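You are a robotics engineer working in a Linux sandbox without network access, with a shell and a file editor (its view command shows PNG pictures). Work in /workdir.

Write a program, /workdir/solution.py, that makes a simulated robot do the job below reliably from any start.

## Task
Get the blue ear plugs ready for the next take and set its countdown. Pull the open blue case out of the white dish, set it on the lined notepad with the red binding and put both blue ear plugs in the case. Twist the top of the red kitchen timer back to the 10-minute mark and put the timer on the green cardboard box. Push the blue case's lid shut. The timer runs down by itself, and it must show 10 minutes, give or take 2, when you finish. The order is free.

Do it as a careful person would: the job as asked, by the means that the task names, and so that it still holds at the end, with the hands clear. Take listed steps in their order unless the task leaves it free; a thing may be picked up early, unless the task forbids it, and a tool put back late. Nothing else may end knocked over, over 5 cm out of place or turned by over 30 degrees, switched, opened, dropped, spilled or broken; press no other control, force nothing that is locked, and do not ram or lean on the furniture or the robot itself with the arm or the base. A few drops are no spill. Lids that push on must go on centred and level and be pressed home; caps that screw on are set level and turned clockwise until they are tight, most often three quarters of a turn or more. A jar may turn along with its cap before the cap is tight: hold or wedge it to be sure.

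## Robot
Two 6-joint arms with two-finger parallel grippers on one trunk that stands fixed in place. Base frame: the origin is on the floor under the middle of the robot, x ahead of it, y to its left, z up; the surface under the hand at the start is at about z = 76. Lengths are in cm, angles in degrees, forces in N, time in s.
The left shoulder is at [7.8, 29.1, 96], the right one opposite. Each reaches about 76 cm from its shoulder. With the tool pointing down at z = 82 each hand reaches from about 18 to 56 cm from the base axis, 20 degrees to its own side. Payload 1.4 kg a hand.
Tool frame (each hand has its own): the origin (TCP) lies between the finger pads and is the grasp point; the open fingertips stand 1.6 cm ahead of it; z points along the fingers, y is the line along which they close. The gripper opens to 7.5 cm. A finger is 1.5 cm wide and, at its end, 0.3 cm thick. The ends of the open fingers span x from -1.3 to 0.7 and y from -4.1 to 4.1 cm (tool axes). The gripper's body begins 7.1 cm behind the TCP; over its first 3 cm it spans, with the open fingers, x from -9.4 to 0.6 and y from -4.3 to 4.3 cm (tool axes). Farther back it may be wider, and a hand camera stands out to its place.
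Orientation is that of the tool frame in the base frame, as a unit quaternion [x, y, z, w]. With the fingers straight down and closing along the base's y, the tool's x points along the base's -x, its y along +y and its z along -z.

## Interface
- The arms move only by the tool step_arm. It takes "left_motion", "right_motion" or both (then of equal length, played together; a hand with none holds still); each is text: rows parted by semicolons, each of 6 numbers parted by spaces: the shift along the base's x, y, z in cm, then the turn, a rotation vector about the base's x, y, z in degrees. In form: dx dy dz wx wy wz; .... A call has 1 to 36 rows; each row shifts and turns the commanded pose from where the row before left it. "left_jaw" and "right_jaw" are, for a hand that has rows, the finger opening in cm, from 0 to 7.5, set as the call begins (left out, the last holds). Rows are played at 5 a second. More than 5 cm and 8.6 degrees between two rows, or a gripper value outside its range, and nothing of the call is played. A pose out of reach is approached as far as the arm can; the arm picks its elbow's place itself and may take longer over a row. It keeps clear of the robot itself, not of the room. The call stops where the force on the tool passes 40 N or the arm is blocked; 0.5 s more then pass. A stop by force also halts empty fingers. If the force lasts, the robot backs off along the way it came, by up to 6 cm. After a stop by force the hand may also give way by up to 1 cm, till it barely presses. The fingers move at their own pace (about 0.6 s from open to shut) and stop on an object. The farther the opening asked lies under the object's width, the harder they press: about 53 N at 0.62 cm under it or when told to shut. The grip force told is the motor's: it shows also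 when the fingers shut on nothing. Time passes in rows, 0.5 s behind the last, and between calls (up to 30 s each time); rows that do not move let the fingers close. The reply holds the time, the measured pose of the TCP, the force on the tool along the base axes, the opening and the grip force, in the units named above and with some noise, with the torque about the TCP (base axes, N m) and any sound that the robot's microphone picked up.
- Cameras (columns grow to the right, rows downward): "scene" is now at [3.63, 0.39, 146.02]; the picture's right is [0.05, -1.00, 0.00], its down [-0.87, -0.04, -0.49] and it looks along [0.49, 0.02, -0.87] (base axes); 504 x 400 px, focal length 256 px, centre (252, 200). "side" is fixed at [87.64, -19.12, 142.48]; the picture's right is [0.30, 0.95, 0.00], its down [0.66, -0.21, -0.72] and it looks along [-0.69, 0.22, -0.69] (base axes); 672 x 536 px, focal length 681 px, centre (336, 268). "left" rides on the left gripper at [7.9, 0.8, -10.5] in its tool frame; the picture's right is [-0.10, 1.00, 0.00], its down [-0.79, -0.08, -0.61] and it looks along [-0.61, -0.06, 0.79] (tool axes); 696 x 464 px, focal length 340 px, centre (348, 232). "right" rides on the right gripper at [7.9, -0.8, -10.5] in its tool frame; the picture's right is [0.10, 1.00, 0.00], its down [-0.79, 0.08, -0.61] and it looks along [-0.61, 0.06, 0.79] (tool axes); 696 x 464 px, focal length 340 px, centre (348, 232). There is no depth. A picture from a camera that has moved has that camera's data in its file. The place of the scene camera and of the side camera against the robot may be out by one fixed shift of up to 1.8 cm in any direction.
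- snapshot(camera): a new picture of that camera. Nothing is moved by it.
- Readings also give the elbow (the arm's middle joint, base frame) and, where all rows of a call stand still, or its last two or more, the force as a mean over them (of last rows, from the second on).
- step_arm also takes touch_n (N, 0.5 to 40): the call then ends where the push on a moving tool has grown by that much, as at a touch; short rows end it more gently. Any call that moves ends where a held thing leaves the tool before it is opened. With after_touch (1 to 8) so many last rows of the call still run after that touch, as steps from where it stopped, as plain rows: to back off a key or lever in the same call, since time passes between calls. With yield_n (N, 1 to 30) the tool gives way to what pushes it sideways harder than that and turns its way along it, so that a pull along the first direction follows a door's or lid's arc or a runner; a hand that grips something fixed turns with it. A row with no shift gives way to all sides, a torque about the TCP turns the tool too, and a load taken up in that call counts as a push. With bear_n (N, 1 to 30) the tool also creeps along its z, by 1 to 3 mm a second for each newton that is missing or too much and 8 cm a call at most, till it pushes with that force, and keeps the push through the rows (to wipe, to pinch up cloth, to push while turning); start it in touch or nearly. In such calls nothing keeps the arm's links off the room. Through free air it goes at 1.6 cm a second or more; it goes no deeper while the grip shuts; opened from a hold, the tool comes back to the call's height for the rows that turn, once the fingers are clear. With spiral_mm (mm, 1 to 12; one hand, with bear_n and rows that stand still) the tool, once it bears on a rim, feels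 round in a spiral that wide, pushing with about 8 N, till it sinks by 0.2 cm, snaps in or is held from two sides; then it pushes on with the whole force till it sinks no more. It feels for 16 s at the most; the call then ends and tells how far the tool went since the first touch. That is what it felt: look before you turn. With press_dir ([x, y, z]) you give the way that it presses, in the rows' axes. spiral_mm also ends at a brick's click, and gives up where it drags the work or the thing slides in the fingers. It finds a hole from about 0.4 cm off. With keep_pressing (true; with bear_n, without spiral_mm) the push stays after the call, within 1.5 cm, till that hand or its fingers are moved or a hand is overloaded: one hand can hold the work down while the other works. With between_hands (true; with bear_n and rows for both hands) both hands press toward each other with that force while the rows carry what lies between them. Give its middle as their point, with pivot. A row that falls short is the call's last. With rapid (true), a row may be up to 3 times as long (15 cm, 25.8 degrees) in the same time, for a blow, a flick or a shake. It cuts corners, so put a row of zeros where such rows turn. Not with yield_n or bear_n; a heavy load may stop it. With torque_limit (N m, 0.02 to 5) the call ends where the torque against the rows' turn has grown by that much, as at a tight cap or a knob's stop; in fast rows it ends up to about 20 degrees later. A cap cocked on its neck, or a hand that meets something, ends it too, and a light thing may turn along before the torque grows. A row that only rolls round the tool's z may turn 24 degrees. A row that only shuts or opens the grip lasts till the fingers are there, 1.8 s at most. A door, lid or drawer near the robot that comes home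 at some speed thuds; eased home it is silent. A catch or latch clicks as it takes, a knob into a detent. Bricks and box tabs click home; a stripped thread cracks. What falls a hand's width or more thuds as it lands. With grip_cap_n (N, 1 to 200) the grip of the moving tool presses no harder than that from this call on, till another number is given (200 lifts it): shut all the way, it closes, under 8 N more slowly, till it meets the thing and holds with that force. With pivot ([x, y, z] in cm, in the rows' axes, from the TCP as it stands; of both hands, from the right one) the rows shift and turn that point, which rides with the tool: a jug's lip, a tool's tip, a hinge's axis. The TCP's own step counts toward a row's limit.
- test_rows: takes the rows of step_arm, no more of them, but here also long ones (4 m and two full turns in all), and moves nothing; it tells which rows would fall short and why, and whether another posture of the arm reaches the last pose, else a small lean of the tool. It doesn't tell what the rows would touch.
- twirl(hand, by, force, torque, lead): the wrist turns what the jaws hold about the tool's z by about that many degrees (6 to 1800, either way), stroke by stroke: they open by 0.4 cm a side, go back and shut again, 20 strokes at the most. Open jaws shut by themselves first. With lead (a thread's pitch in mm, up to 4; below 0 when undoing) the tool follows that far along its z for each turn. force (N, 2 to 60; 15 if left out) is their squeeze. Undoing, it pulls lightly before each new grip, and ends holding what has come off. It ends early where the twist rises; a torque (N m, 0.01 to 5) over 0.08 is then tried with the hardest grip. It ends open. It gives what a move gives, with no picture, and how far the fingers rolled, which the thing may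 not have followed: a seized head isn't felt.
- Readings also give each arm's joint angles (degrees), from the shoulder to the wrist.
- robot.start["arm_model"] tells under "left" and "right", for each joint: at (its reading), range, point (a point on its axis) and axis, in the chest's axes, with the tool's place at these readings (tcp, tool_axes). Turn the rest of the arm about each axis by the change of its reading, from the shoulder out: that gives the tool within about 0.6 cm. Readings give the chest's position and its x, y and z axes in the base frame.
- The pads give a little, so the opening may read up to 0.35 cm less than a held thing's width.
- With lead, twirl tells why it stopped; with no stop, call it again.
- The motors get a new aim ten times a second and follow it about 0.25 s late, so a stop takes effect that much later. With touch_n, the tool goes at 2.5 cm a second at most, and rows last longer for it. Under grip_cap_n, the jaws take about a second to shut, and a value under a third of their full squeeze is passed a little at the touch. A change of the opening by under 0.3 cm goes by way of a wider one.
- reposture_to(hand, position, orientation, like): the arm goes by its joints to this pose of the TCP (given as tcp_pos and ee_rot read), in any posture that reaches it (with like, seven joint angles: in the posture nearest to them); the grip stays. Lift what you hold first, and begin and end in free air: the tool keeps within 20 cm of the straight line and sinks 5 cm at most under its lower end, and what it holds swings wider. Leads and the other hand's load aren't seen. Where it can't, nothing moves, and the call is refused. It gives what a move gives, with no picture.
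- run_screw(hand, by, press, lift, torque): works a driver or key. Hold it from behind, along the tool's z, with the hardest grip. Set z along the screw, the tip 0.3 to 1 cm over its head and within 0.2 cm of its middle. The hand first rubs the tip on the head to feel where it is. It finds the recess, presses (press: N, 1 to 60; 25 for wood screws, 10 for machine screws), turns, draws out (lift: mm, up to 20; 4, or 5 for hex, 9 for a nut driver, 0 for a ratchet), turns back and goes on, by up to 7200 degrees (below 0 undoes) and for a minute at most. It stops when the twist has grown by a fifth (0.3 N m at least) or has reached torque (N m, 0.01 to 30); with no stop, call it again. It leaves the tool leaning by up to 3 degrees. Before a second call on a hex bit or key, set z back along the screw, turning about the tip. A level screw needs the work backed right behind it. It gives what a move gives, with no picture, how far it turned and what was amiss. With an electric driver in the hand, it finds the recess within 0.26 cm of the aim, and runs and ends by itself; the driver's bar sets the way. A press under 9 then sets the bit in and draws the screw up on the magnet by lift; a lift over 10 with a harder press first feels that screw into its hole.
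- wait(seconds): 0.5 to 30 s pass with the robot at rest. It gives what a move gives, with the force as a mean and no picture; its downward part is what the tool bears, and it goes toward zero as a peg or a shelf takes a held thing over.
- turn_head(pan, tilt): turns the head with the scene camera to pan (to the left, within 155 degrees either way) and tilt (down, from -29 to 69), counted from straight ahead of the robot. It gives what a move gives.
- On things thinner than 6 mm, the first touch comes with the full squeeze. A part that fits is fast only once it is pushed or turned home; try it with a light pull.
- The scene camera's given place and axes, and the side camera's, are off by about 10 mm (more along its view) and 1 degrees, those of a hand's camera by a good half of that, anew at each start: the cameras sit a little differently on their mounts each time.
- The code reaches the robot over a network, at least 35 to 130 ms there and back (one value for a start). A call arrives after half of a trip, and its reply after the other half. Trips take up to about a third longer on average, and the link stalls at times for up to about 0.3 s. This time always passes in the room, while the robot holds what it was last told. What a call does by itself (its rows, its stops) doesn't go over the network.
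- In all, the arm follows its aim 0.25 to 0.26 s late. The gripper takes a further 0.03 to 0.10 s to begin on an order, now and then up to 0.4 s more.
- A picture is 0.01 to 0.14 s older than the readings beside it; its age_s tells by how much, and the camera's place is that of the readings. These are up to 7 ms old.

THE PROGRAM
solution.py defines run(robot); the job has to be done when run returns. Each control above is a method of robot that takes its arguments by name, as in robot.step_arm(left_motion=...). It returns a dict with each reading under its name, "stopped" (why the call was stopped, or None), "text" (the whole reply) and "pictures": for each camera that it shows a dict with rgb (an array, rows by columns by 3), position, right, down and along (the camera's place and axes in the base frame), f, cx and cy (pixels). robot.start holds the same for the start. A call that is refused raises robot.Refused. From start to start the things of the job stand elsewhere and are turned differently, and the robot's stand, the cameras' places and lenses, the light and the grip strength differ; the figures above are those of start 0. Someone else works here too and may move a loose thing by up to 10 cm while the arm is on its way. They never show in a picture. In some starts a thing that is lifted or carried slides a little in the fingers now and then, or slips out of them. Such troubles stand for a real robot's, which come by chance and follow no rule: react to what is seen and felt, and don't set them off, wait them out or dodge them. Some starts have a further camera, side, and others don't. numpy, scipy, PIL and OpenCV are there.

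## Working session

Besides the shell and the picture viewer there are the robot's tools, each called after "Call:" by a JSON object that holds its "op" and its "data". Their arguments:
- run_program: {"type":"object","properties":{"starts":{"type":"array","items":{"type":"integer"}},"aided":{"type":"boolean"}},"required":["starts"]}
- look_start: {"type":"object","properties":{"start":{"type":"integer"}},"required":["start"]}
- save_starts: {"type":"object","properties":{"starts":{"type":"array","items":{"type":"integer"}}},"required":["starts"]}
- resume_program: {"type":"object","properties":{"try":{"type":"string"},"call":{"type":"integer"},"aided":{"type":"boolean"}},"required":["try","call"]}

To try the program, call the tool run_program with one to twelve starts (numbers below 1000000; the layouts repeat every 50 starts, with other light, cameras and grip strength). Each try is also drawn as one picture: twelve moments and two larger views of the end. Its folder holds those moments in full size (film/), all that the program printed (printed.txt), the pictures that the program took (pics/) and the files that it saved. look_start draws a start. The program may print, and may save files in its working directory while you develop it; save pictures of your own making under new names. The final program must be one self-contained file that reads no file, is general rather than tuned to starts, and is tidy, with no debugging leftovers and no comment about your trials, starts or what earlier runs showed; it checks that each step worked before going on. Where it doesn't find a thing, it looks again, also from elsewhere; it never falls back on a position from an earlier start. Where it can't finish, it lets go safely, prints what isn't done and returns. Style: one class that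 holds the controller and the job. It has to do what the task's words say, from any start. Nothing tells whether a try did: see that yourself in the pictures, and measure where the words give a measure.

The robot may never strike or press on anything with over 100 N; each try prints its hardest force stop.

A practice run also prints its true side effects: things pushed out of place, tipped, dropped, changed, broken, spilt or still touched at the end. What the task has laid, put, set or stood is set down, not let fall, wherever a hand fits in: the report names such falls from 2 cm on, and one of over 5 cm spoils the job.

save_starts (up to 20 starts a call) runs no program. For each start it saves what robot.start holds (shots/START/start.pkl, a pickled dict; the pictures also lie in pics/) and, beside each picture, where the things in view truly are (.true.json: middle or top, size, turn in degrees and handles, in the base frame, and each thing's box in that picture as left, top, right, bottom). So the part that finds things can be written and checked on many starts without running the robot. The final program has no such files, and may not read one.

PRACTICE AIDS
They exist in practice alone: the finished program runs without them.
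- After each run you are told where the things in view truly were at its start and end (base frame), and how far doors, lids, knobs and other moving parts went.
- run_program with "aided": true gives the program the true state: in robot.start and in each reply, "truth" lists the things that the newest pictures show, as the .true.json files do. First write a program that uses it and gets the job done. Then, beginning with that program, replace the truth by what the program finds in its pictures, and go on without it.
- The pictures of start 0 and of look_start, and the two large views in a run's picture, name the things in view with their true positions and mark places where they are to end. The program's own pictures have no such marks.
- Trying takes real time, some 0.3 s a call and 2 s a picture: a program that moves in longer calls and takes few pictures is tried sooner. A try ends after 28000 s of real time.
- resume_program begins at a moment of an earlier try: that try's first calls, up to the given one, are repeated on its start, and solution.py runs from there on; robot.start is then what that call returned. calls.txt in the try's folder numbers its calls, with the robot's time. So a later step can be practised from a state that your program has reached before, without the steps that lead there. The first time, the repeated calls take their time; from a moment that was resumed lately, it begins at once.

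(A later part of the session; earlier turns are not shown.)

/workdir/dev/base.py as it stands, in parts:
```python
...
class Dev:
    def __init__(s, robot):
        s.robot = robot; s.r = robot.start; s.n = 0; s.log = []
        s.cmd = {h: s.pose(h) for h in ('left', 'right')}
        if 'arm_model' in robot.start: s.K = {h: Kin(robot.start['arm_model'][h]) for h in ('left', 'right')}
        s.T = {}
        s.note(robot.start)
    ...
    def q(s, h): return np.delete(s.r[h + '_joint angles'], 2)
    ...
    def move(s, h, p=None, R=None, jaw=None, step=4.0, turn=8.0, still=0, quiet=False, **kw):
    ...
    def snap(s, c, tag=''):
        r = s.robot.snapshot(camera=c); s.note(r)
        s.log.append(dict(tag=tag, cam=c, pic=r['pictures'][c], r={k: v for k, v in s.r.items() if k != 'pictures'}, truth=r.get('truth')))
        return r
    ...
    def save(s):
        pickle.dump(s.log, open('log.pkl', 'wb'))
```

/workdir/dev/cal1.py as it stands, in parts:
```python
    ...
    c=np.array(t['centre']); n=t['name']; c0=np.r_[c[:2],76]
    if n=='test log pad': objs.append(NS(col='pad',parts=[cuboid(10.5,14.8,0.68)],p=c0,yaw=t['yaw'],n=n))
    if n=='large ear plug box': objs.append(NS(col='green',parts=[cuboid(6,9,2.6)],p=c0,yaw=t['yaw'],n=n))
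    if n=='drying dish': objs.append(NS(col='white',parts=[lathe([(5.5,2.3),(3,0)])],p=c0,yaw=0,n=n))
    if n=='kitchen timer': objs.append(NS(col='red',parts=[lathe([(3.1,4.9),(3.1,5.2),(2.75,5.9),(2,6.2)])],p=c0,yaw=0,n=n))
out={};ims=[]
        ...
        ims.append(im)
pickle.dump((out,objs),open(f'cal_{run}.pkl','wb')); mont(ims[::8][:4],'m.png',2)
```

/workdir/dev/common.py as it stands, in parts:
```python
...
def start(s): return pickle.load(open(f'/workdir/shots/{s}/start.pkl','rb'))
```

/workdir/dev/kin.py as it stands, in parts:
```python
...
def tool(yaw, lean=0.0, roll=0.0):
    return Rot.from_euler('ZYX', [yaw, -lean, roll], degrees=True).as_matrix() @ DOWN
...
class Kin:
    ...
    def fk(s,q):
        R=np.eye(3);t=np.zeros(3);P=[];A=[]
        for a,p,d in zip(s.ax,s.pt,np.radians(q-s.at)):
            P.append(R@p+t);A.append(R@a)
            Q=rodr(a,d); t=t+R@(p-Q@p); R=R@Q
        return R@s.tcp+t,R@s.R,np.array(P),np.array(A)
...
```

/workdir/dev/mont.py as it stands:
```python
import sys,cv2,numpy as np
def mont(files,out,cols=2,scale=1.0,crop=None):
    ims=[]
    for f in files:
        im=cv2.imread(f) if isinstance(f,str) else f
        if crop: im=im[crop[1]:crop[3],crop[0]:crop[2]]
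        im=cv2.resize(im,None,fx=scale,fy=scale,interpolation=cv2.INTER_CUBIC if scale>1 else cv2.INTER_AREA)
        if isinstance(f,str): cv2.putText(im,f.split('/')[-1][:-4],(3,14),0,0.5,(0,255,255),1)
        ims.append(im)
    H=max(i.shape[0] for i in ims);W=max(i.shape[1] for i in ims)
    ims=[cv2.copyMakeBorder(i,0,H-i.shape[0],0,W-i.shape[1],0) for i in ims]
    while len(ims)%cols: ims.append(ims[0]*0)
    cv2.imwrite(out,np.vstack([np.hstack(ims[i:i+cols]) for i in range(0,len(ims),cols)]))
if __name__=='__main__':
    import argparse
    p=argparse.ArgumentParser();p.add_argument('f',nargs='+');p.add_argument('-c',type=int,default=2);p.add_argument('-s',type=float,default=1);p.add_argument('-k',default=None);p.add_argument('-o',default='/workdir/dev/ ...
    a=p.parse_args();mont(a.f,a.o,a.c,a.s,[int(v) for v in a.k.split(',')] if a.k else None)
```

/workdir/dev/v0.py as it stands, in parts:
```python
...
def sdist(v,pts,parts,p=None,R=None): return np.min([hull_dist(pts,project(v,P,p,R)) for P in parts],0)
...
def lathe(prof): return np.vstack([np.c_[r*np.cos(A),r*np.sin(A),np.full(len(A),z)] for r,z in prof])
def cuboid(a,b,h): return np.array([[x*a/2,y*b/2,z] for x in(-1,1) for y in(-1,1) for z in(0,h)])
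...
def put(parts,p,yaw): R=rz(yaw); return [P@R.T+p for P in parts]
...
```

View /workdir/dev/m.png

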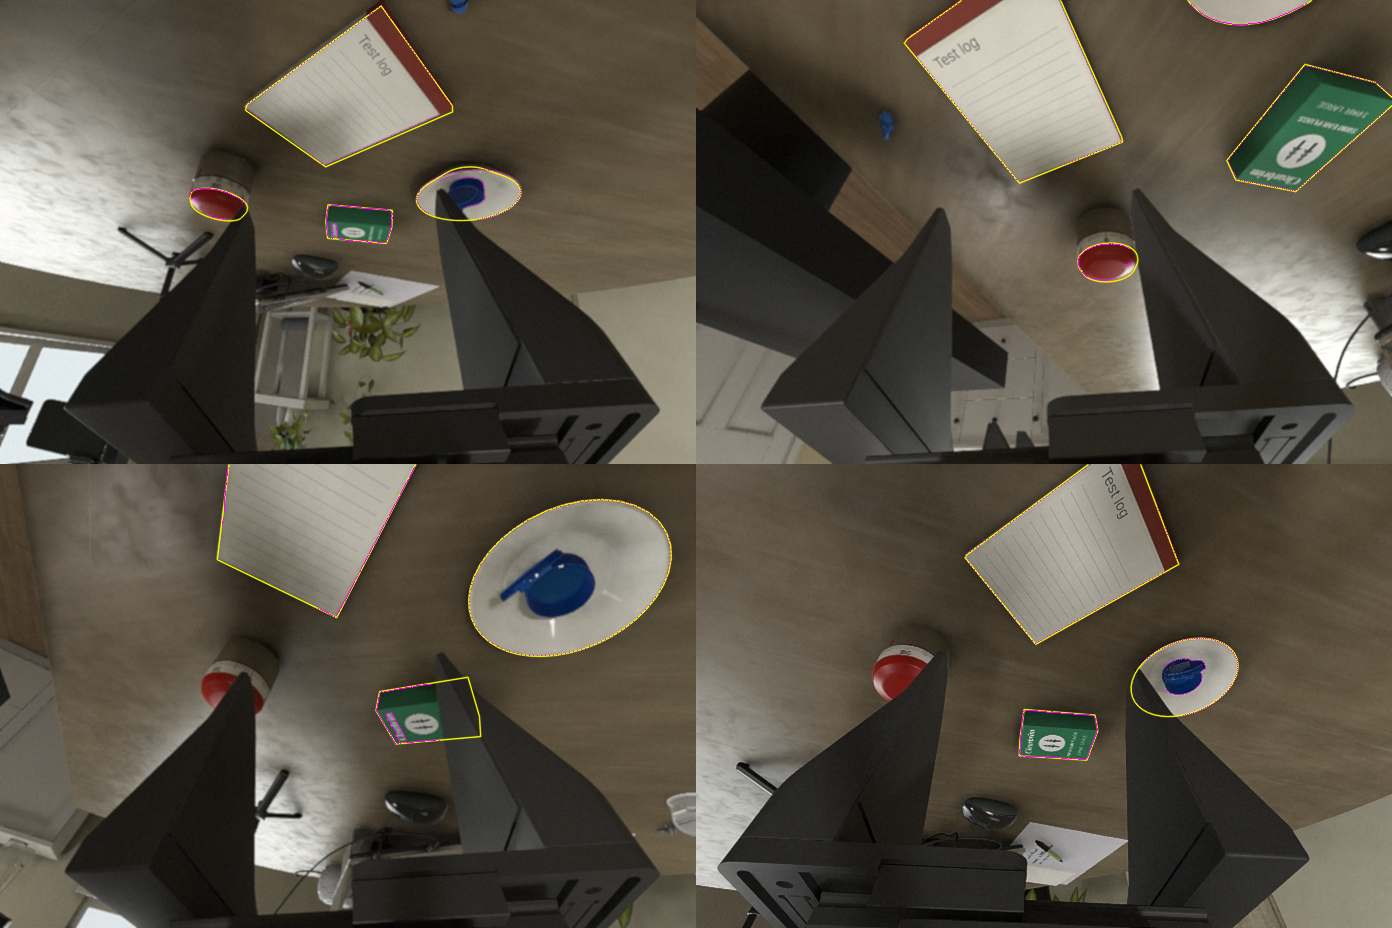

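```bash
cd /workdir/dev; python3 cal1.py 004_start25 > /dev/null; cat > cal2.py <<'E'
from v0 import *; from common import *; import sys
from scipy.sparse import lil_matrix
run=sys.argv[1]; s=int(run.split('start')[1])%50
out,objs=pickle.load(open(f'cal_{run}.pkl','rb'))
K={h:Kin(start(s)['arm_model'][h]) for h in out}
V=[(hi,h,v) for hi,h in enumerate(out) for v in out[h]]
for hi,h,v in V:
    p,R,_,_=K[h].fk(v.q); v.mp=R.T@(v.p-p); v.mR=R.T@v.R
def shape(i,g):
    o=objs[i]
    if o.n=='drying dish': return [lathe([(5.5+g[0],2.3+g[1]),(3,0)])]
    if o.n=='kitchen timer': return [lathe([(3.1,4.9+g[2]),(3.1,5.2+g[3]),(2.75,5.9+g[4]),(2,6.2+g[5])])]
    if o.n=='test log pad': return [cuboid(10.5+g[6],14.8+g[7],0.68+g[8])]
    return o.parts
NG=2*13+12+9
def vres(x,k):
    hi,h,v=V[k]; a=x[13*hi:13*hi+13]; dq=x[NG+6*k:NG+6*k+6]
    p,R,_,_=K[h].fk(v.q+a[:6]+dq); cp=p+R@(v.mp+a[6:9]); cR=R@Rot.from_rotvec(a[9:12],degrees=True).as_matrix()@v.mR
    w=NS(f=v.f*(1+a[12]/100),c=v.c)
    return np.concatenate([sdist(w,pts,put(shape(i,x[38:47]),objs[i].p+np.r_[x[26+3*i:28+3*i],0],objs[i].yaw+x[28+3*i]),cp,cR) for i,pts in v.obs])
def solve(sig):
    x=np.zeros(NG+6*len(V)); pr=np.r_[[3]*6+[.6]*3+[.6]*3+[2],[3]*6+[.6]*3+[.6]*3+[2],[.03,.03,.3]*4,[.2]*9,[sig]*(6*len(V))]
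    for it,sc in enumerate([20,10,4,2,1,1,.7,.7,.7,.7]):
        H=np.diag(1/pr**2); g=x/pr**2; rs=[]
        for k in range(len(V)):
            hi=V[k][0]; idx=list(range(13*hi,13*hi+13))+list(range(26,47))+list(range(NG+6*k,NG+6*k+6))
            r=vres(x,k); J=np.array([(vres(x+np.eye(1,len(x),j)[0]*1e-3,k)-r)/1e-3 for j in idx]).T
            w=1/(1+(r/sc)**2)/sc**2/2; H[np.ix_(idx,idx)]+=J.T@(J*w[:,None]); g[idx]+=J.T@(w*r); rs.append(np.median(abs(r)))
        x-=np.linalg.solve(H,g)
    sd=np.sqrt(np.diag(np.linalg.inv(H)))
    print('sig',sig,'med res',np.mean(rs),np.max(rs)); print('L',x[:13],'\nR',x[13:26],'\nsd',sd[:13],'\nobj',x[26:38],x[38:47])
    dq=x[NG:].reshape(-1,6); print('dq std',dq.std(0)); return dq
solve(0.001); dq=solve(0.5)
if len(sys.argv)>2:
  for k,(hi,h,v) in enumerate(V): print(h,v.q.round(),dq[k],np.sign(v.q-V[k-1][2].q).astype(int))
E
python3 cal2.py 004_start25 & python3 cal2.py 004_start1 v > o.txt; wait; cat o.txt
```

```text
sig 0.001 med res 0.7695509526425311 2.142152711365121
L [-0.44 -0.72  2.12  0.05  1.07  0.1   1.43  0.21 -2.48 -0.2   0.29  0.36  1.5 ] 
R [ 0.11  1.31 -0.14  0.35 -0.36 -0.8  -0.15  0.8   0.72 -0.5   0.22  0.79 -1.9 ] 
sd [0.01 0.02 0.03 0.03 0.01 0.54 0.02 0.12 0.02 0.01 0.01 0.54 0.07] 
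obj [-0.42  0.23  0.53 -0.31  0.12  0.05 -0.14  0.23  0.43 -0.2   0.44  0.02] [ 0.11 -0.19  0.34 -0.05  0.04  0.18  0.03  0.11 -0.09]
dq std [0. 0. 0. 0. 0. 0.]
sig 0.5 med res 0.22671342964545763 0.34027211495838117
L [-0.5   0.23  1.39 -0.21  1.01 -0.42  1.38  0.2  -2.35 -0.14  0.09  0.13  0.55] 
R [ 0.16  1.16 -0.16  0.44  0.28  0.18  0.21  0.46  0.72 -0.58  0.09 -0.11  0.19] 
sd [0.12 0.15 0.27 0.31 0.13 0.51 0.06 0.12 0.13 0.13 0.13 0.49 0.08] 
obj [-0.11  0.02  0.38 -0.1  -0.16 -0.06  0.12 -0.05  0.59  0.07  0.17 -0.02] [ 0.09 -0.28  0.23 -0.26 -0.1  -0.    0.17  0.25 -0.36]
dq std [0.18 0.28 0.35 0.26 0.22 0.27]
sig 0.001 med res 1.1098053949033064 4.341266180481616
L [-0.59 -0.73  1.6  -0.59  0.38 -0.59  0.13 -0.1   0.51 -0.81 -0.33 -0.38  0.29] 
R [ 0.63  1.42 -1.23 -1.4  -2.21 -1.5   0.73  0.16 -0.86  0.14 -0.62  0.45  1.35] 
sd [0.01 0.02 0.03 0.03 0.01 0.54 0.02 0.12 0.02 0.01 0.01 0.54 0.08] 
obj [ 0.02  0.24  0.17  0.12  0.13 -0.03  0.18  0.33  1.12  0.1   0.45 -0.  ] [ 0.07 -0.2   0.2   0.    0.04 -0.    0.05  0.23 -0.18]
dq std [0. 0. 0. 0. 0. 0.]
sig 0.5 med res 0.23124590150098462 0.4491809551922845
L [-0.12 -0.66  2.11 -1.3   0.54 -0.03  0.13  0.    0.24 -0.99 -0.3   0.04  0.45] 
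R [ 0.95 -3.52  3.59 -3.19 -1.18 -0.98  0.31  0.19  0.96  0.18  0.55 -0.07  0.16] 
sd [0.12 0.16 0.24 0.29 0.14 0.56 0.06 0.13 0.13 0.13 0.13 0.54 0.09] 
obj [-0.06 -0.01 -0.03 -0.04 -0.15  0.    0.09  0.    0.54  0.1   0.17  0.06] [ 0.09 -0.18  0.07 -0.11 -0.07  0.    0.1   0.26 -0.28]
dq std [0.43 0.4  0.52 0.47 0.22 0.39]
left [ 37.  -6. 123.  34.  87.  13.] [-0.25 -0.42  0.07  0.37 -0.08 -0.22] [-1 -1  1 -1  1  1]
left [34. 43. 66. 70. 97. 74.] [-0.07  0.04 -0.23  0.05 -0.11  0.03] [-1  1 -1  1  1  1]
left [ 35.  16. 102.  45.  76. -23.] [-0.08  0.43 -0.46  0.14 -0.04 -0.06] [ 1 -1  1 -1 -1 -1]
left [ 45.  31.  82.  62.  95. -39.] [-0.12  0.1   0.04 -0.16 -0.04  0.04] [ 1  1 -1  1  1 -1]
left [ 37.  35.  78.  66.  79. -80.] [ 0.15  0.22 -0.19  0.02  0.04 -0.11] [-1  1 -1  1 -1 -1]
left [ 29.   7. 107.  51.  72. -63.] [-0.16 -0.17  0.3  -0.13 -0.27 -0.32] [-1 -1  1 -1 -1  1]
left [ 44.   6. 103.  52.  88. -36.] [-0.04 -0.22  0.33 -0.15 -0.01 -0.04] [ 1 -1 -1  1  1  1]
left [33. 43. 68. 68. 86. 46.] [-0.09  0.19 -0.29 -0.1  -0.08 -0.29] [-1  1 -1  1 -1  1]
left [ 33.  40.  59.  80.  75. -71.] [ 0.1  -0.02  0.11  0.   -0.05 -0.14] [ 1 -1 -1  1 -1 -1]
left [30. 51. 45. 84. 84. 44.] [ 0.2   0.05 -0.22  0.09  0.15  0.29] [-1  1 -1  1  1  1]
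left [ 52.  26.  90.  52. 111.  43.] [ 0.1   0.06  0.22 -0.26  0.27  0.39] [ 1 -1  1 -1  1 -1]
left [39. 19. 98. 48. 90. 51.] [ 0.17 -0.11  0.06 -0.03  0.18  0.05] [-1 -1  1 -1 -1  1]
left [ 41.  13. 100.  45.  90.  16.] [-0.18  0.06 -0.4   0.56 -0.04 -0.16] [ 1 -1  1 -1  1 -1]
left [ 41.  16.  92.  68.  98. 108.] [ 0.07 -0.43  0.38 -0.08  0.46  0.34] [ 1  1 -1  1  1  1]
left [ 41.  19.  98.  50. 102.  40.] [-0.09 -0.14 -0.04  0.08 -0.15 -0.05] [-1  1  1 -1  1 -1]
left [ 33.  11. 113.  30.  73. -46.] [ 0.05  0.39 -0.24 -0.14 -0.2  -0.09] [-1 -1  1 -1 -1 -1]
left [ 29.  51.  45.  79.  73. -21.] [ 0.11 -0.3   0.39 -0.09  0.02 -0.12] [-1  1 -1  1  1  1]
left [42. 16. 92. 61. 93. 66.] [ 0.1  -0.36  0.21  0.08  0.27  0.34] [ 1 -1  1 -1  1  1]
left [ 28.  23.  93.  51.  69. -25.] [ 0.08  0.44 -0.65  0.34 -0.1  -0.02] [-1  1  1 -1 -1 -1]
left [ 44.  46.  55.  78.  92. -55.] [ 0.1   0.19 -0.06  0.01  0.15  0.35] [ 1  1 -1  1  1 -1]
left [ 22.  27.  83.  68.  62. -87.] [-0.2  -0.01  0.29 -0.21 -0.4  -0.37] [-1 -1  1 -1 -1 -1]
left [ 50.  21.  91.  64.  94. -69.] [ 0.03 -0.02  0.41 -0.41  0.04  0.15] [ 1 -1  1 -1  1  1]
right [29. 46. 52. 81. 81. 47.] [-1.32 -0.58  1.43 -1.1  -0.19 -0.94] [-1  1 -1  1 -1  1]
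right [ 55.  33.  78.  64. 109.  45.] [ 0.66  0.66 -0.87  0.66 -0.12  0.79] [ 1 -1  1 -1  1 -1]
right [43. 38. 58. 84. 97. 74.] [-0.1   0.04 -0.12  0.05  0.   -0.02] [-1  1 -1  1 -1  1]
right [ 56.  42.  58.  68. 105.   5.] [ 0.45  0.3   0.02 -0.09 -0.14  0.66] [ 1  1 -1 -1  1 -1]
right [ 57.  36.  81.  46. 100.  -1.] [-0.01  0.23 -0.78  0.96 -0.86  0.03] [ 1 -1  1 -1 -1 -1]
right [ 48.   0. 118.  33.  92.  -5.] [ 0.77 -1.87  0.09  0.88  0.17 -0.04] [-1 -1  1 -1 -1 -1]
right [ 48.  39.  63.  71. 101.  66.] [ 0.16  0.04  0.16 -0.07  0.08  0.06] [-1  1 -1  1  1  1]
right [34. 52. 53. 78. 82. 37.] [-0.78 -0.21  1.43 -1.46 -0.09 -0.44] [-1  1 -1  1 -1 -1]
right [48. 32. 82. 53. 98. 66.] [-0.04  0.33 -0.58  0.56  0.25  0.04] [ 1 -1  1 -1  1  1]
right [47. 47. 51. 80. 94. 81.] [ 0.04  0.33  0.22 -0.16  0.26  0.25] [-1  1 -1  1 -1  1]
right [ 46.  23.  86.  48.  87. -16.] [ 0.36 -0.1  -0.41  0.3   0.05 -0.18] [-1 -1  1 -1 -1 -1]
right [ 45.  42.  56.  84. 100.  80.] [-0.04  0.17 -0.02 -0.01 -0.07  0.03] [-1  1 -1  1  1  1]
right [ 50.  28.  75.  66. 101.  30.] [ 0.38  0.64 -1.31  0.81  0.14  0.42] [ 1 -1  1 -1  1 -1]
right [ 49.  54.  41.  73.  90. -38.] [ 0.77  0.36  0.7  -0.53  0.43  0.68] [-1  1 -1  1 -1 -1]
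right [30. 39. 74. 58. 79. 25.] [-0.89  0.02  0.34 -0.63 -0.13 -0.91] [-1 -1  1 -1 -1  1]
right [32. 19. 94. 52. 88. 89.] [-1.28 -0.66  0.05  0.31 -0.19 -1.12] [ 1 -1  1 -1  1  1]
right [ 48.  41.  57.  74.  90. -12.] [ 0.09  0.29  0.04 -0.48 -0.19  0.35] [ 1  1 -1  1  1 -1]
right [42. 43. 64. 70. 95. 65.] [-0.28 -0.06  0.51 -0.46 -0.07 -0.31] [-1  1  1 -1  1  1]
right [41. 22. 93. 43. 94. 20.] [ 0.15  0.14 -1.08  0.91  0.22 -0.24] [-1 -1  1 -1 -1 -1]
right [ 40.  33.  65.  69.  87. -27.] [ 0.42  0.02 -0.02 -0.3   0.2   0.4 ] [-1  1 -1  1 -1 -1]
right [ 54.  28.  92.  38. 112.  18.] [ 0.64 -0.23  0.07  0.17  0.1   0.44] [ 1 -1  1 -1  1  1]
right [ 39.  43.  63.  61.  73. -27.] [-0.12  0.04  0.25 -0.41  0.1   0.01] [-1  1 -1  1 -1 -1]
```

```bash
cd /workdir/dev; cat > cal3.py <<'E'
from v0 import *; from common import *; import sys
run=sys.argv[1]; s=int(run.split('start')[1])%50
out,objs=pickle.load(open(f'cal_{run}.pkl','rb'))
K={h:Kin(start(s)['arm_model'][h]) for h in out}
V=[(hi,h,v) for hi,h in enumerate(out) for v in out[h]]
for hi,h,v in V:
    p,R,P,A_=K[h].fk(v.q); v.mp=R.T@(v.p-p); v.mR=R.T@v.R
    pts=np.vstack([P,p]); com=(pts[1:]+pts[:-1])/2; m=np.array([.15,1.4,1.0,.45,.4,.9])
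    v.tau=np.array([sum(A_[j]@np.cross((com[i]-P[j])/100,[0,0,-9.8*m[i]]) for i in range(j,6)) for j in range(6)])
def shape(i,g):
    o=objs[i]
    if o.n=='drying dish': return [lathe([(5.5+g[0],2.3+g[1]),(3,0)])]
    if o.n=='kitchen timer': return [lathe([(3.1,4.9+g[2]),(3.1,5.2+g[3]),(2.75,5.9+g[4]),(2,6.2+g[5])])]
    if o.n=='test log pad': return [cuboid(10.5+g[6],14.8+g[7],0.68-g[8])+[0,0,g[8]]]
    return o.parts
NA=31;NG=2*NA+12+9
def vres(x,k):
    hi,h,v=V[k]; a=x[NA*hi:NA*hi+NA]; dq=x[NG+6*k:NG+6*k+6]; o=x[2*NA:]
    p,R,P,_=K[h].fk(v.q+a[:6]+dq+a[19:25]*(v.q-[40,30,80,60,90,0])/100+a[25:31]*v.tau)
    B=Rot.from_rotvec(a[16:19],degrees=True).as_matrix(); p=P[0]+B@(p-P[0])+a[13:16]; R=B@R
    cp=p+R@(v.mp+a[6:9]); cR=R@Rot.from_rotvec(a[9:12],degrees=True).as_matrix()@v.mR
    w=NS(f=v.f*(1+a[12]/100),c=v.c)
    return np.concatenate([sdist(w,pts,put(shape(i,o[12:21]),objs[i].p+np.r_[o[3*i:2+3*i],0],objs[i].yaw+o[2+3*i]),cp,cR) for i,pts in v.obs])
def solve(name,sig=1e-3,base=1e-3,gain=1e-3,sag=1e-3):
    pa=[2]*6+[.6]*3+[.6]*3+[.01]+[.5*base]*3+[base]*3+[gain]*6+list(sag*np.array([1,1,1,4,4,4]))
    x=np.zeros(NG+6*len(V)); pr=np.r_[pa,pa,[.03,.03,.3]*4,[.2]*9,[sig]*(6*len(V))]
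    for it,sc in enumerate([20,8,3,1.5,1,.7,.7,.7]):
        H=np.diag(1/pr**2); g=x/pr**2; rs=[]
        for k in range(len(V)):
            hi=V[k][0]; idx=[j for j in list(range(NA*hi,NA*hi+NA))+list(range(2*NA,NG))+list(range(NG+6*k,NG+6*k+6)) if pr[j]>0.02]
            r=vres(x,k); J=np.array([(vres(x+np.eye(1,len(x),j)[0]*1e-3,k)-r)/1e-3 for j in idx]).T
            w=1/(1+(r/sc)**2)/sc**2/2; H[np.ix_(idx,idx)]+=J.T@(J*w[:,None]); g[idx]+=J.T@(w*r); rs.append(np.median(abs(r)))
        x-=np.linalg.solve(H,g)
    print('==',name,'med res %.2f %.2f'%(np.mean(rs),np.max(rs)))
    for a in (x[:NA],x[NA:2*NA]): print(' q',a[:6],'m',a[6:12],'b',a[13:19],'g',a[19:25] if gain>.01 else '','s',a[25:] if sag>.01 else '')
    print(' obj',x[2*NA:NG]); print(' dq std',x[NG:].reshape(-1,6).std(0))
solve('base',base=1); solve('base+sag',base=1,sag=.3); solve('gain+sag',gain=2,sag=.3); solve('all',base=1,gain=2,sag=.3); solve('all+',sig=.3,base=1,gain=2,sag=.3)
E
export OMP_NUM_THREADS=1; python3 cal3.py 004_start25 & python3 cal3.py 004_start1 > o.txt; wait; cat o.txt; python3 mont.py ../shots/25/pics/000_left.png ../shots/1/pics/000_left.png ../shots/25/pics/000_right.png ../shots/1/pics/000_right.png -s 0.7
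```

```text
== base med res 0.66 1.70
 q [-0.17  0.99  0.74  1.35  0.91  0.26] m [ 1.16  0.15 -2.33 -0.22  0.23  0.03] b [ 0.84  0.16 -0.44 -0.78 -0.97 -0.56] g  s 
 q [ 0.01  0.38  0.46  0.22 -0.66  0.08] m [-0.1   0.58  0.75 -0.63  0.55  0.19] b [ 0.23 -0.    0.43 -1.07 -0.38  0.  ] g  s 
 obj [-0.13  0.07  0.18 -0.08 -0.06  0.02  0.16 -0.11  0.31  0.05  0.1  -0.02  0.04 -0.05  0.5   0.1   0.17  0.    0.13  0.26  0.67]
 dq std [0. 0. 0. 0. 0. 0.]
== base+sag med res 0.59 1.58
 q [ 0.8  -0.64  1.7   1.23  0.86  0.54] m [ 1.23  0.19 -1.79 -0.25  0.26  0.21] b [ 1.27 -0.12 -0.18 -0.9  -1.2   0.3 ] g  s [ 0.    0.08  0.03  0.26  1.56 -0.29]
 q [ 0.13 -1.69  2.26  0.56 -0.68  0.35] m [-0.11  0.51  1.03 -0.64  0.63  0.06] b [ 0.51  0.1   0.1  -1.25 -0.3   0.04] g  s [ 0.    0.08 -0.25  0.59  0.67 -3.64]
 obj [-0.1   0.05  0.17 -0.07 -0.02 -0.    0.14 -0.1   0.34  0.02  0.07  0.04  0.02 -0.03  0.45  0.06  0.13  0.    0.11  0.2   0.65]
 dq std [0. 0. 0. 0. 0. 0.]
== gain+sag med res 0.58 1.61
 q [-0.31 -5.09  1.19  1.42  1.07  0.18] m [ 1.28  0.24 -2.44 -0.16  0.25  0.42] b [0. 0. 0. 0. 0. 0.] g [-1.92 -8.11  1.6   2.19  1.55  0.22] s [ 0.    0.63 -0.35  0.49  1.1  -1.5 ]
 q [-0.35 -2.65 -0.6   2.02 -0.75 -1.23] m [ 0.18  0.73  0.91 -0.53  0.3   0.77] b [0. 0. 0. 0. 0. 0.] g [ 0.16 -2.84  1.63  0.46  1.64  0.3 ] s [ 0.    0.37 -0.19  0.31  1.86  0.72]
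 obj [-0.29  0.07  0.31 -0.17 -0.12 -0.05  0.02 -0.    0.76 -0.1   0.2  -0.02  0.05  0.03  0.39  0.23  0.17  0.    0.22  0.31  0.73]
 dq std [0. 0. 0. 0. 0. 0.]
== all med res 0.50 1.52
 q [ 0.91 -4.92  2.48  0.58  0.88  0.36] m [ 1.38  0.14 -1.72 -0.26  0.3   0.04] b [ 0.74  0.35  0.63 -0.81 -1.03  0.41] g [-0.99 -8.02  1.82  2.86  0.96  0.17] s [ 0.    0.68 -0.39  1.06  2.15 -1.27]
 q [ 0.06 -3.93  1.76  1.64 -0.78  0.26] m [-0.06  0.49  0.77 -0.65  0.51 -0.03] b [ 0.04 -0.27 -0.13 -1.33 -0.01 -0.  ] g [-0.98 -4.47  1.16  0.06  0.57 -0.1 ] s [ 0.    0.42 -0.58  0.49  0.38 -4.55]
 obj [-0.13  0.07  0.14 -0.09 -0.09 -0.01  0.15 -0.1   0.45  0.06  0.11 -0.03  0.05 -0.05  0.48  0.05  0.14  0.    0.18  0.33  0.63]
 dq std [0. 0. 0. 0. 0. 0.]
== all+ med res 0.19 0.30
 q [ 0.28 -0.15 -1.08  1.24  0.71  0.24] m [ 1.26  0.18 -1.87 -0.21  0.22  0.07] b [ 0.68  0.32  0.31 -0.29 -0.71 -0.03] g [-0.05 -0.35  1.11  0.67 -0.25  0.08] s [0.   0.13 0.23 0.31 0.46 0.17]
 q [-0.4  -0.86 -0.52  1.49 -0.63 -0.07] m [ 0.12  0.48  1.19 -0.68  0.29 -0.08] b [ 0.13  0.27  0.15 -0.   -0.73 -0.1 ] g [ 0.89 -0.59  0.98  0.2  -0.4  -0.11] s [ 0.    0.19 -0.03  0.61  0.54  0.7 ]
 obj [-0.14  0.08  0.2  -0.1  -0.12 -0.03  0.17 -0.12  0.44  0.08  0.15 -0.01  0.06 -0.05  0.47  0.04  0.14  0.24  0.2   0.33  0.63]
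 dq std [0.12 0.09 0.13 0.11 0.09 0.13]
== base med res 0.64 1.75
 q [ 0.61  0.47  1.35 -0.55  0.23  0.36] m [-0.   -0.01  0.34 -0.88 -0.24 -0.01] b [ 0.46  0.36  0.33 -0.11 -0.68  0.16] g  s 
 q [-0.24 -0.28  0.09 -3.61 -2.02 -1.53] m [-0.22  0.2   0.07  0.07  0.6  -0.21] b [-1.61 -0.36  0.85 -1.07  0.5  -0.06] g  s 
 obj [-0.12  0.05 -0.33 -0.06 -0.11  0.02  0.12 -0.06  0.38  0.07  0.12  0.07  0.05  0.02  0.35 -0.    0.11  0.    0.15  0.27  0.67]
 dq std [0. 0. 0. 0. 0. 0.]
== base+sag med res 0.57 1.58
 q [ 0.96 -0.18  2.59 -0.16  0.17  0.57] m [ 0.02  0.02  0.76 -0.9  -0.13  0.07] b [ 0.87  0.08  0.07 -1.03 -1.78  0.45] g  s [ 0.    0.08 -0.12  0.46  1.77  2.4 ]
 q [-0.06  0.07  1.98 -3.47 -2.03 -1.23] m [-0.14  0.16  0.72  0.14  0.63 -0.38] b [-1.5  -0.57  1.12 -0.75  0.08 -0.01] g  s [ 0.    0.01 -0.42  1.07  1.14 -3.68]
 obj [-0.1   0.02 -0.24 -0.06 -0.04  0.03  0.12 -0.06  0.41  0.04  0.09  0.07  0.04  0.01  0.32  0.03  0.13  0.    0.11  0.2   0.68]
 dq std [0. 0. 0. 0. 0. 0.]
== gain+sag med res 0.63 1.62
 q [-0.3  -2.23 -0.43  0.32  0.35  0.38] m [ 0.06  0.04  0.07 -0.87 -0.24  0.28] b [0. 0. 0. 0. 0. 0.] g [-1.86 -1.95  1.72  1.7   1.19  0.24] s [0.   0.27 0.06 0.16 1.02 1.73]
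 q [ 0.38 -3.01  3.79 -1.04 -2.11 -1.51] m [ 0.13  0.21  1.26  0.3   0.36 -0.06] b [0. 0. 0. 0. 0. 0.] g [ 3.86  3.4  -0.52 -2.37 -0.22  0.22] s [ 0.   -0.01 -0.43  0.8   1.74  2.05]
 obj [-0.16 -0.01  0.12  0.   -0.09 -0.01  0.12  0.04  0.71  0.02  0.21  0.09  0.05 -0.03  0.42  0.12  0.21  0.    0.17  0.29  0.7 ]
 dq std [0. 0. 0. 0. 0. 0.]
== all med res 0.52 1.67
 q [ 0.59 -0.61  0.24 -0.43  0.17  0.75] m [ 0.09  0.06  0.6  -0.89 -0.16  0.24] b [ 0.35  0.46  0.57 -0.59 -1.33  0.15] g [-1.35 -1.43  1.93  2.28  0.7   0.15] s [0.   0.25 0.01 0.66 1.86 0.41]
 q [-0.22  0.25 -0.15 -3.58 -2.25 -1.29] m [-0.09  0.13  0.6   0.22  0.86 -0.42] b [-1.79 -0.67  1.26 -0.74  0.14 -0.04] g [-0.42  0.42  1.31  1.5   2.93 -0.25] s [ 0.    0.06 -0.19  1.16  2.78 -5.26]
 obj [-0.12  0.02 -0.26 -0.07 -0.08  0.02  0.12 -0.06  0.45  0.07  0.12  0.08  0.05 -0.    0.33  0.07  0.15  0.    0.15  0.27  0.65]
 dq std [0. 0. 0. 0. 0. 0.]
== all+ med res 0.17 0.27
 q [ 0.63 -0.96 -0.22  0.02  0.29  0.3 ] m [-0.08  0.01  0.38 -0.88 -0.14  0.01] b [ 0.38  0.23 -0.05 -0.17 -0.68  0.35] g [-0.48 -0.77  0.11  0.11  0.2   0.05] s [0.   0.12 0.19 0.23 0.59 0.08]
 q [-0.49 -0.66 -1.16 -1.63 -1.9  -1.9 ] m [-0.04  0.16  0.15 -0.09  0.32 -0.17] b [-1.6  -0.13  0.01  0.2  -0.39 -0.12] g [-0.03 -0.25  1.45  0.1  -1.04 -0.17] s [ 0.    0.17 -0.09  0.06  0.41  0.52]
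 obj [-0.11  0.04 -0.25 -0.06 -0.09 -0.04  0.12 -0.06  0.39  0.06  0.11  0.09  0.05  0.01  0.33 -0.01  0.1   0.    0.14  0.25  0.66]
 dq std [0.13 0.09 0.11 0.1  0.09 0.1 ]
```

View /workdir/dev/m.png

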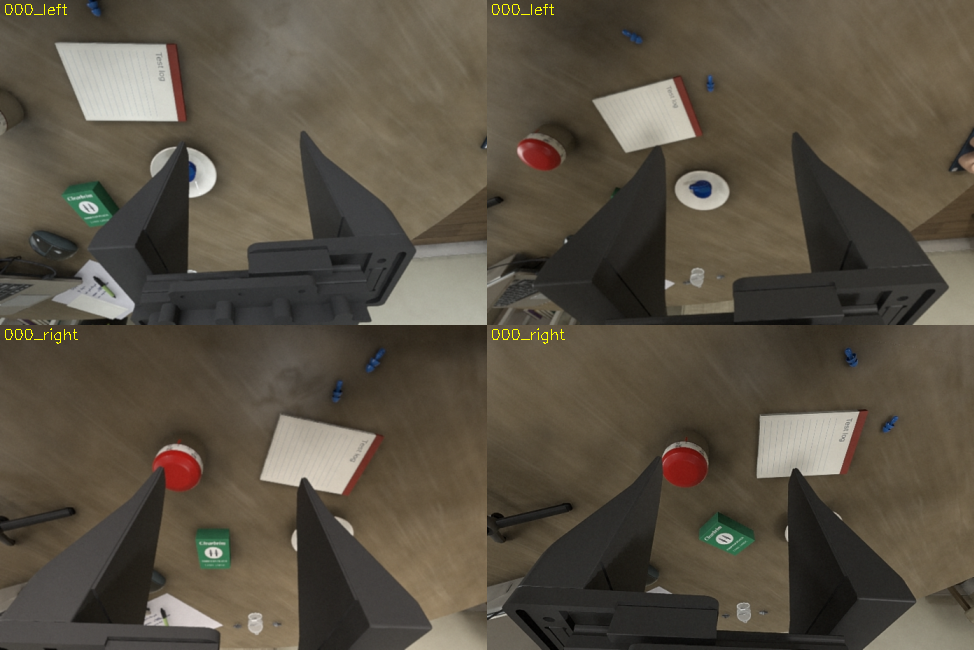

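```bash
cd /workdir/dev; cat > t.py <<'E'
from v0 import *; from common import *
from mont import mont
ims=[]
L=pickle.load(open('../runs/004_start1/log.pkl','rb'))
for h in ('left','right'):
    a=np.mean([e['pic']['rgb'] for e in L if e['cam']==h and e['tag']=='cal'],0)
    a=(np.clip(a/130,0,1)**0.8*255).astype(np.uint8)[170:,20:680,::-1]
    ims.append(cv2.resize(a,None,fx=2.2,fy=2.2,interpolation=cv2.INTER_CUBIC))
mont(ims,'m.png',1)
E
python3 t.py
cd ..; cat > dev/ex3.py <<'E'
def run(robot):
    d = Dev(robot)
    d.move('right', [36, -3, 80], tool(0), still=2, jaw=0)
    d.move('left', [37, 11, 88], tool(-75, 15), still=2); d.snap('left', 'fingers')
    d.move('left', [37, 7, 83], tool(-80, 35), still=2); d.snap('left', 'fingers'); d.snap('side'); d.snap('scene')
    d.move('right', [36, -6, 80], tool(0), still=2, jaw=7.5); d.snap('left', 'fingers')
    d.move('right', [36, -6, 80], tool(80), still=2, jaw=1.2); d.snap('left', 'fingers'); d.snap('right', 'fingers'); d.snap('side')
    d.move('right', [36, -6, 80], tool(0), still=2, jaw=7.5)
    d.move('left', [33, 20, 88], tool(-75, 35), still=2); d.snap('left', 'fingers')
    d.save()
E
cat dev/kin.py dev/base.py dev/ex3.py > solution.py
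```

```text
(no output)
```

View /workdir/dev/m.png

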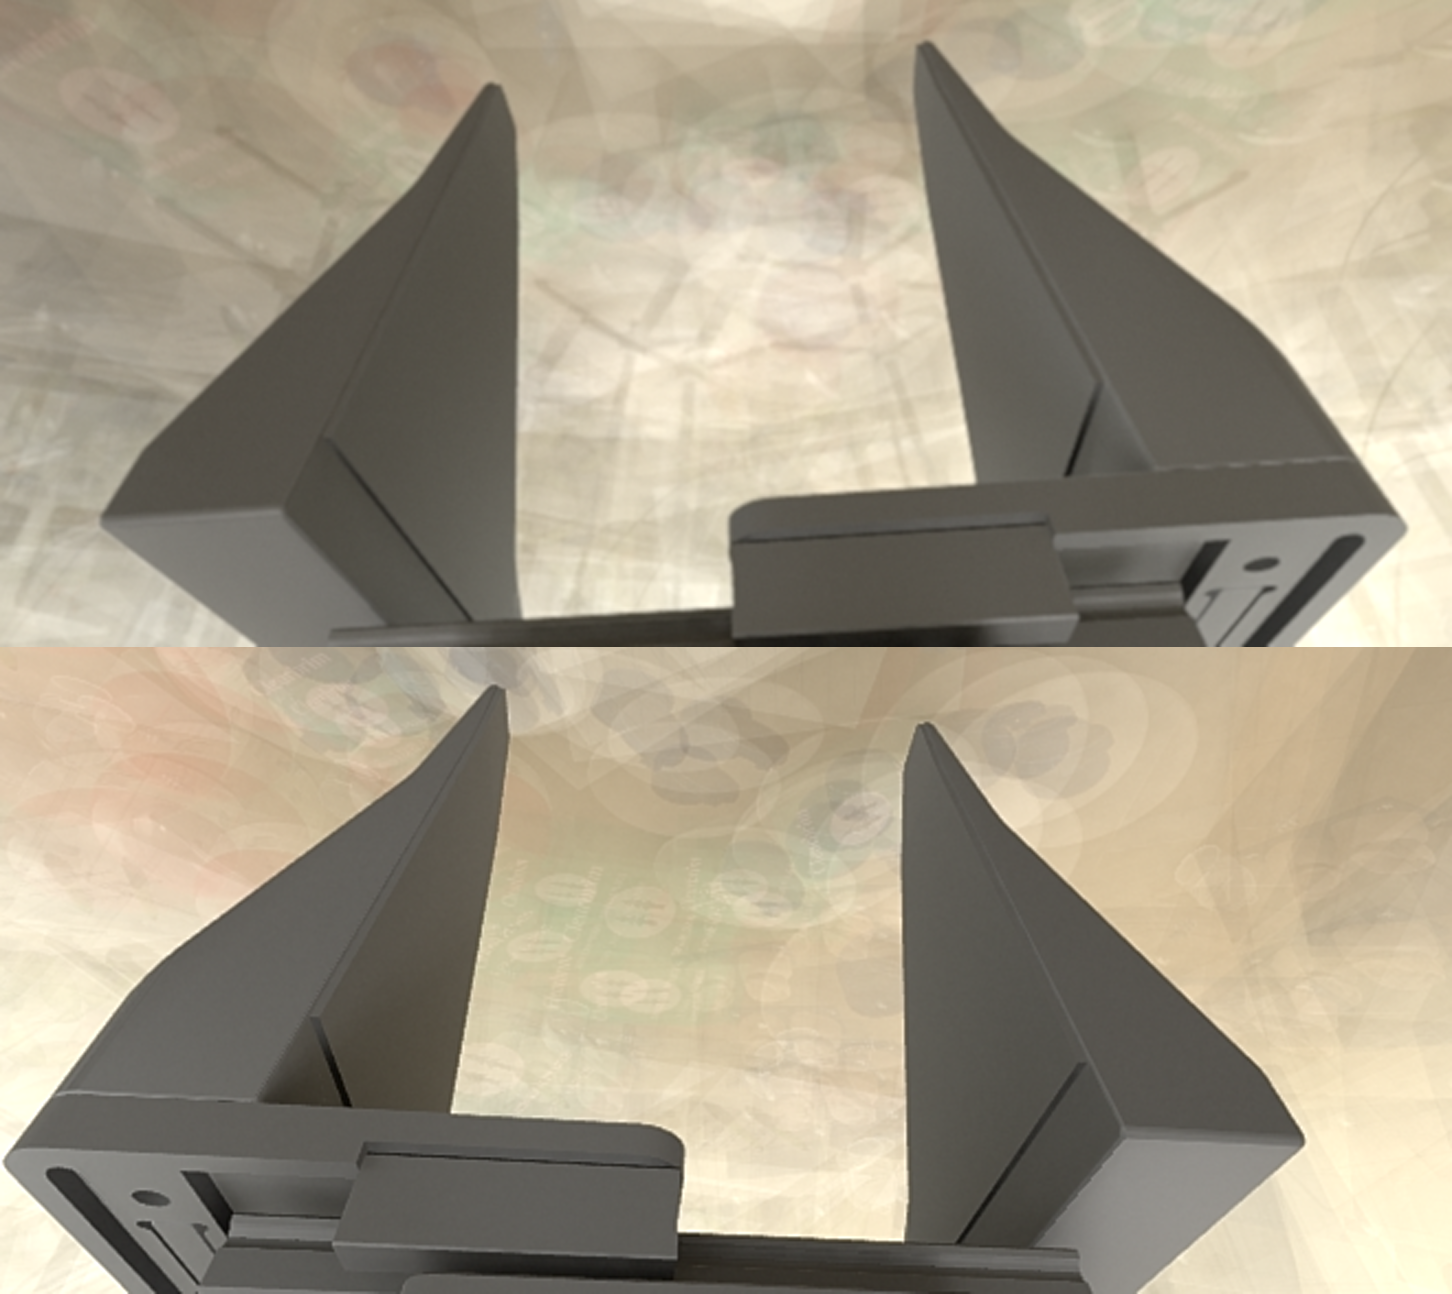

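Call:
{"op": "run_program", "data": {"starts": [1], "aided": true}}

```text
start 1: the program ran to its end; ended at 17 s after 16 calls; force stops 0; side effects: none; picture: runs/005_start1/film.png
truly, at the start (base frame, cm): ear plug case middle [55.0, 9.0, 77.6], turned -90.0 degrees; test log pad middle [38.7, 2.8, 76.3], turned 9.0 degrees; two-flange ear plug middle [33.9, 13.7, 76.6], turned -7.0 degrees; two-flange ear plug middle [26.4, 4.1, 76.6], turned 50.0 degrees; dial middle [41.0, -15.0, 80.8], turned to 104.2 degrees (shut 0.0, open 355.0); kitchen timer middle [41.0, -15.0, 77.7], turned -90.0 degrees; large ear plug box middle [58.6, -7.1, 77.3], turned 148.0 degrees; ear plug case lid middle [51.7, 9.0, 80.1], turned to 120.0 degrees (shut 0.0, open 170.0); drying dish middle [55.0, 9.0, 77.2], turned -90.0 degrees; table tripod middle [55.1, -42.8, 94.2], turned -90.0 degrees
truly, at the end (base frame, cm): ear plug case middle [55.0, 9.0, 77.6], turned -90.0 degrees; test log pad middle [38.7, 2.8, 76.3], turned 9.0 degrees; two-flange ear plug middle [33.9, 13.7, 76.6], turned -7.0 degrees; two-flange ear plug middle [26.4, 4.1, 76.6], turned 50.0 degrees; dial middle [41.0, -15.0, 80.8], turned to 102.5 degrees (shut 0.0, open 355.0); kitchen timer middle [41.0, -15.0, 77.7], turned -90.0 degrees; large ear plug box middle [58.6, -7.1, 77.3], turned 148.0 degrees; ear plug case lid middle [51.7, 9.0, 80.1], turned to 120.0 degrees (shut 0.0, open 170.0); drying dish middle [55.0, 9.0, 77.2], turned -90.0 degrees; right mouse button middle [69.8, -25.4, 78.5], slid to -0.0 (shut 0.0, open 0.1); mouse wheel middle [70.5, -26.6, 78.4], turned to -0.0 degrees (shut 0.0, open 360.0); computer mouse middle [72.4, -25.1, 77.7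], turned -141.0 degrees; left mouse button middle [71.6, -27.6, 78.5], slid to -0.0 (shut 0.0, open 0.1); laptop power plug middle [71.3, -31.8, 83.8], turned -154.0 degrees
truly, parts that move: dial turns from 0 (shut) to 355 (open) degrees: 104.2 at the start, 102.5 to 104.2 on the way, 102.5 at the end; ear plug case lid turns from 0 (shut) to 170 (open) degrees: 120 at the start, 120 to 120 on the way, 120 at the end; right mouse button slides from 0 (shut) to 1 (open) mm: -0 at the start, -0 to -0 on the way, -0 at the end; mouse wheel turns from 0 (shut) to 360 (open) degrees: -0 at the start, -0 to -0 on the way, -0 at the end; left mouse button slides from 0 (shut) to 1 (open) mm: -0 at the start, -0 to -0 on the way, -0 at the end
t=2.2 r [36. -3. 80.] err [-0.06 -0.26  0.24] [0.1 0.2 0. ] F [-3.6, -3.4, 0.6] T [0.0, 0.05, 0.12] gap 0.0 40.4  
t=5.3 l [37. 11. 88.] err [0.07 0.07 0.4 ] [-0.2 -0.3  0.4] F [0.2, -0.4, 1.2] T [0.05, 0.05, 0.04] gap 7.5 0.0  
t=7.0 l [37.  7. 83.] err [0.15 0.   0.41] [-0.1 -0.6  0.1] F [0.4, -1.0, 1.7] T [0.08, -0.01, 0.02] gap 7.5 0.0  
t=8.7 r [36. -6. 80.] err [-0.24 -0.07 -0.7 ] [-0.5  1.  -0.2] F [3.1, 3.1, -1.6] T [-0.06, 0.04, -0.08] gap 7.46 0.0  
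t=11.5 r [36. -6. 80.] err [ 0.15 -0.06 -0.05] [  0.1  -0.1 -15.8] F [5.9, 3.0, -1.5] T [-0.02, 0.03, 0.01] gap 1.24 0.1  {'right hand out of reach, approached as far as the arm can': 'row 10 (row 10: the arm would meet the other arm; short by 0.0 cm and 7.0 degrees)'}
t=15.1 r [36. -6. 80.] err [-0.21  0.07 -0.43] [ -0.2   0.5 -14.9] F [5.6, 3.5, -1.7] T [-0.01, 0.05, 0.03] gap 7.5 0.1  
t=16.9 l [33. 20. 88.] err [ 0.14  0.11 -0.06] [ 0.2 -0.1 -0.1] F [2.5, -0.6, 0.1] T [0.04, -0.05, 0.03] gap 7.5 0.1
```

```bash
cd /workdir/runs/005_start1/pics; python3 - <<'E'
import cv2,glob,sys,numpy as np
sys.path.insert(0,'/workdir/dev')
from mont import mont
f=sorted(glob.glob('*_left.png'))[1:]
mont([(np.clip(cv2.imread(x)[::-1,::-1]/200,0,1)**0.7*255).astype(np.uint8) for x in [f[0],f[1],f[2],f[4]]],'/workdir/dev/m.png',2)
E
```

```text
(no output)
```

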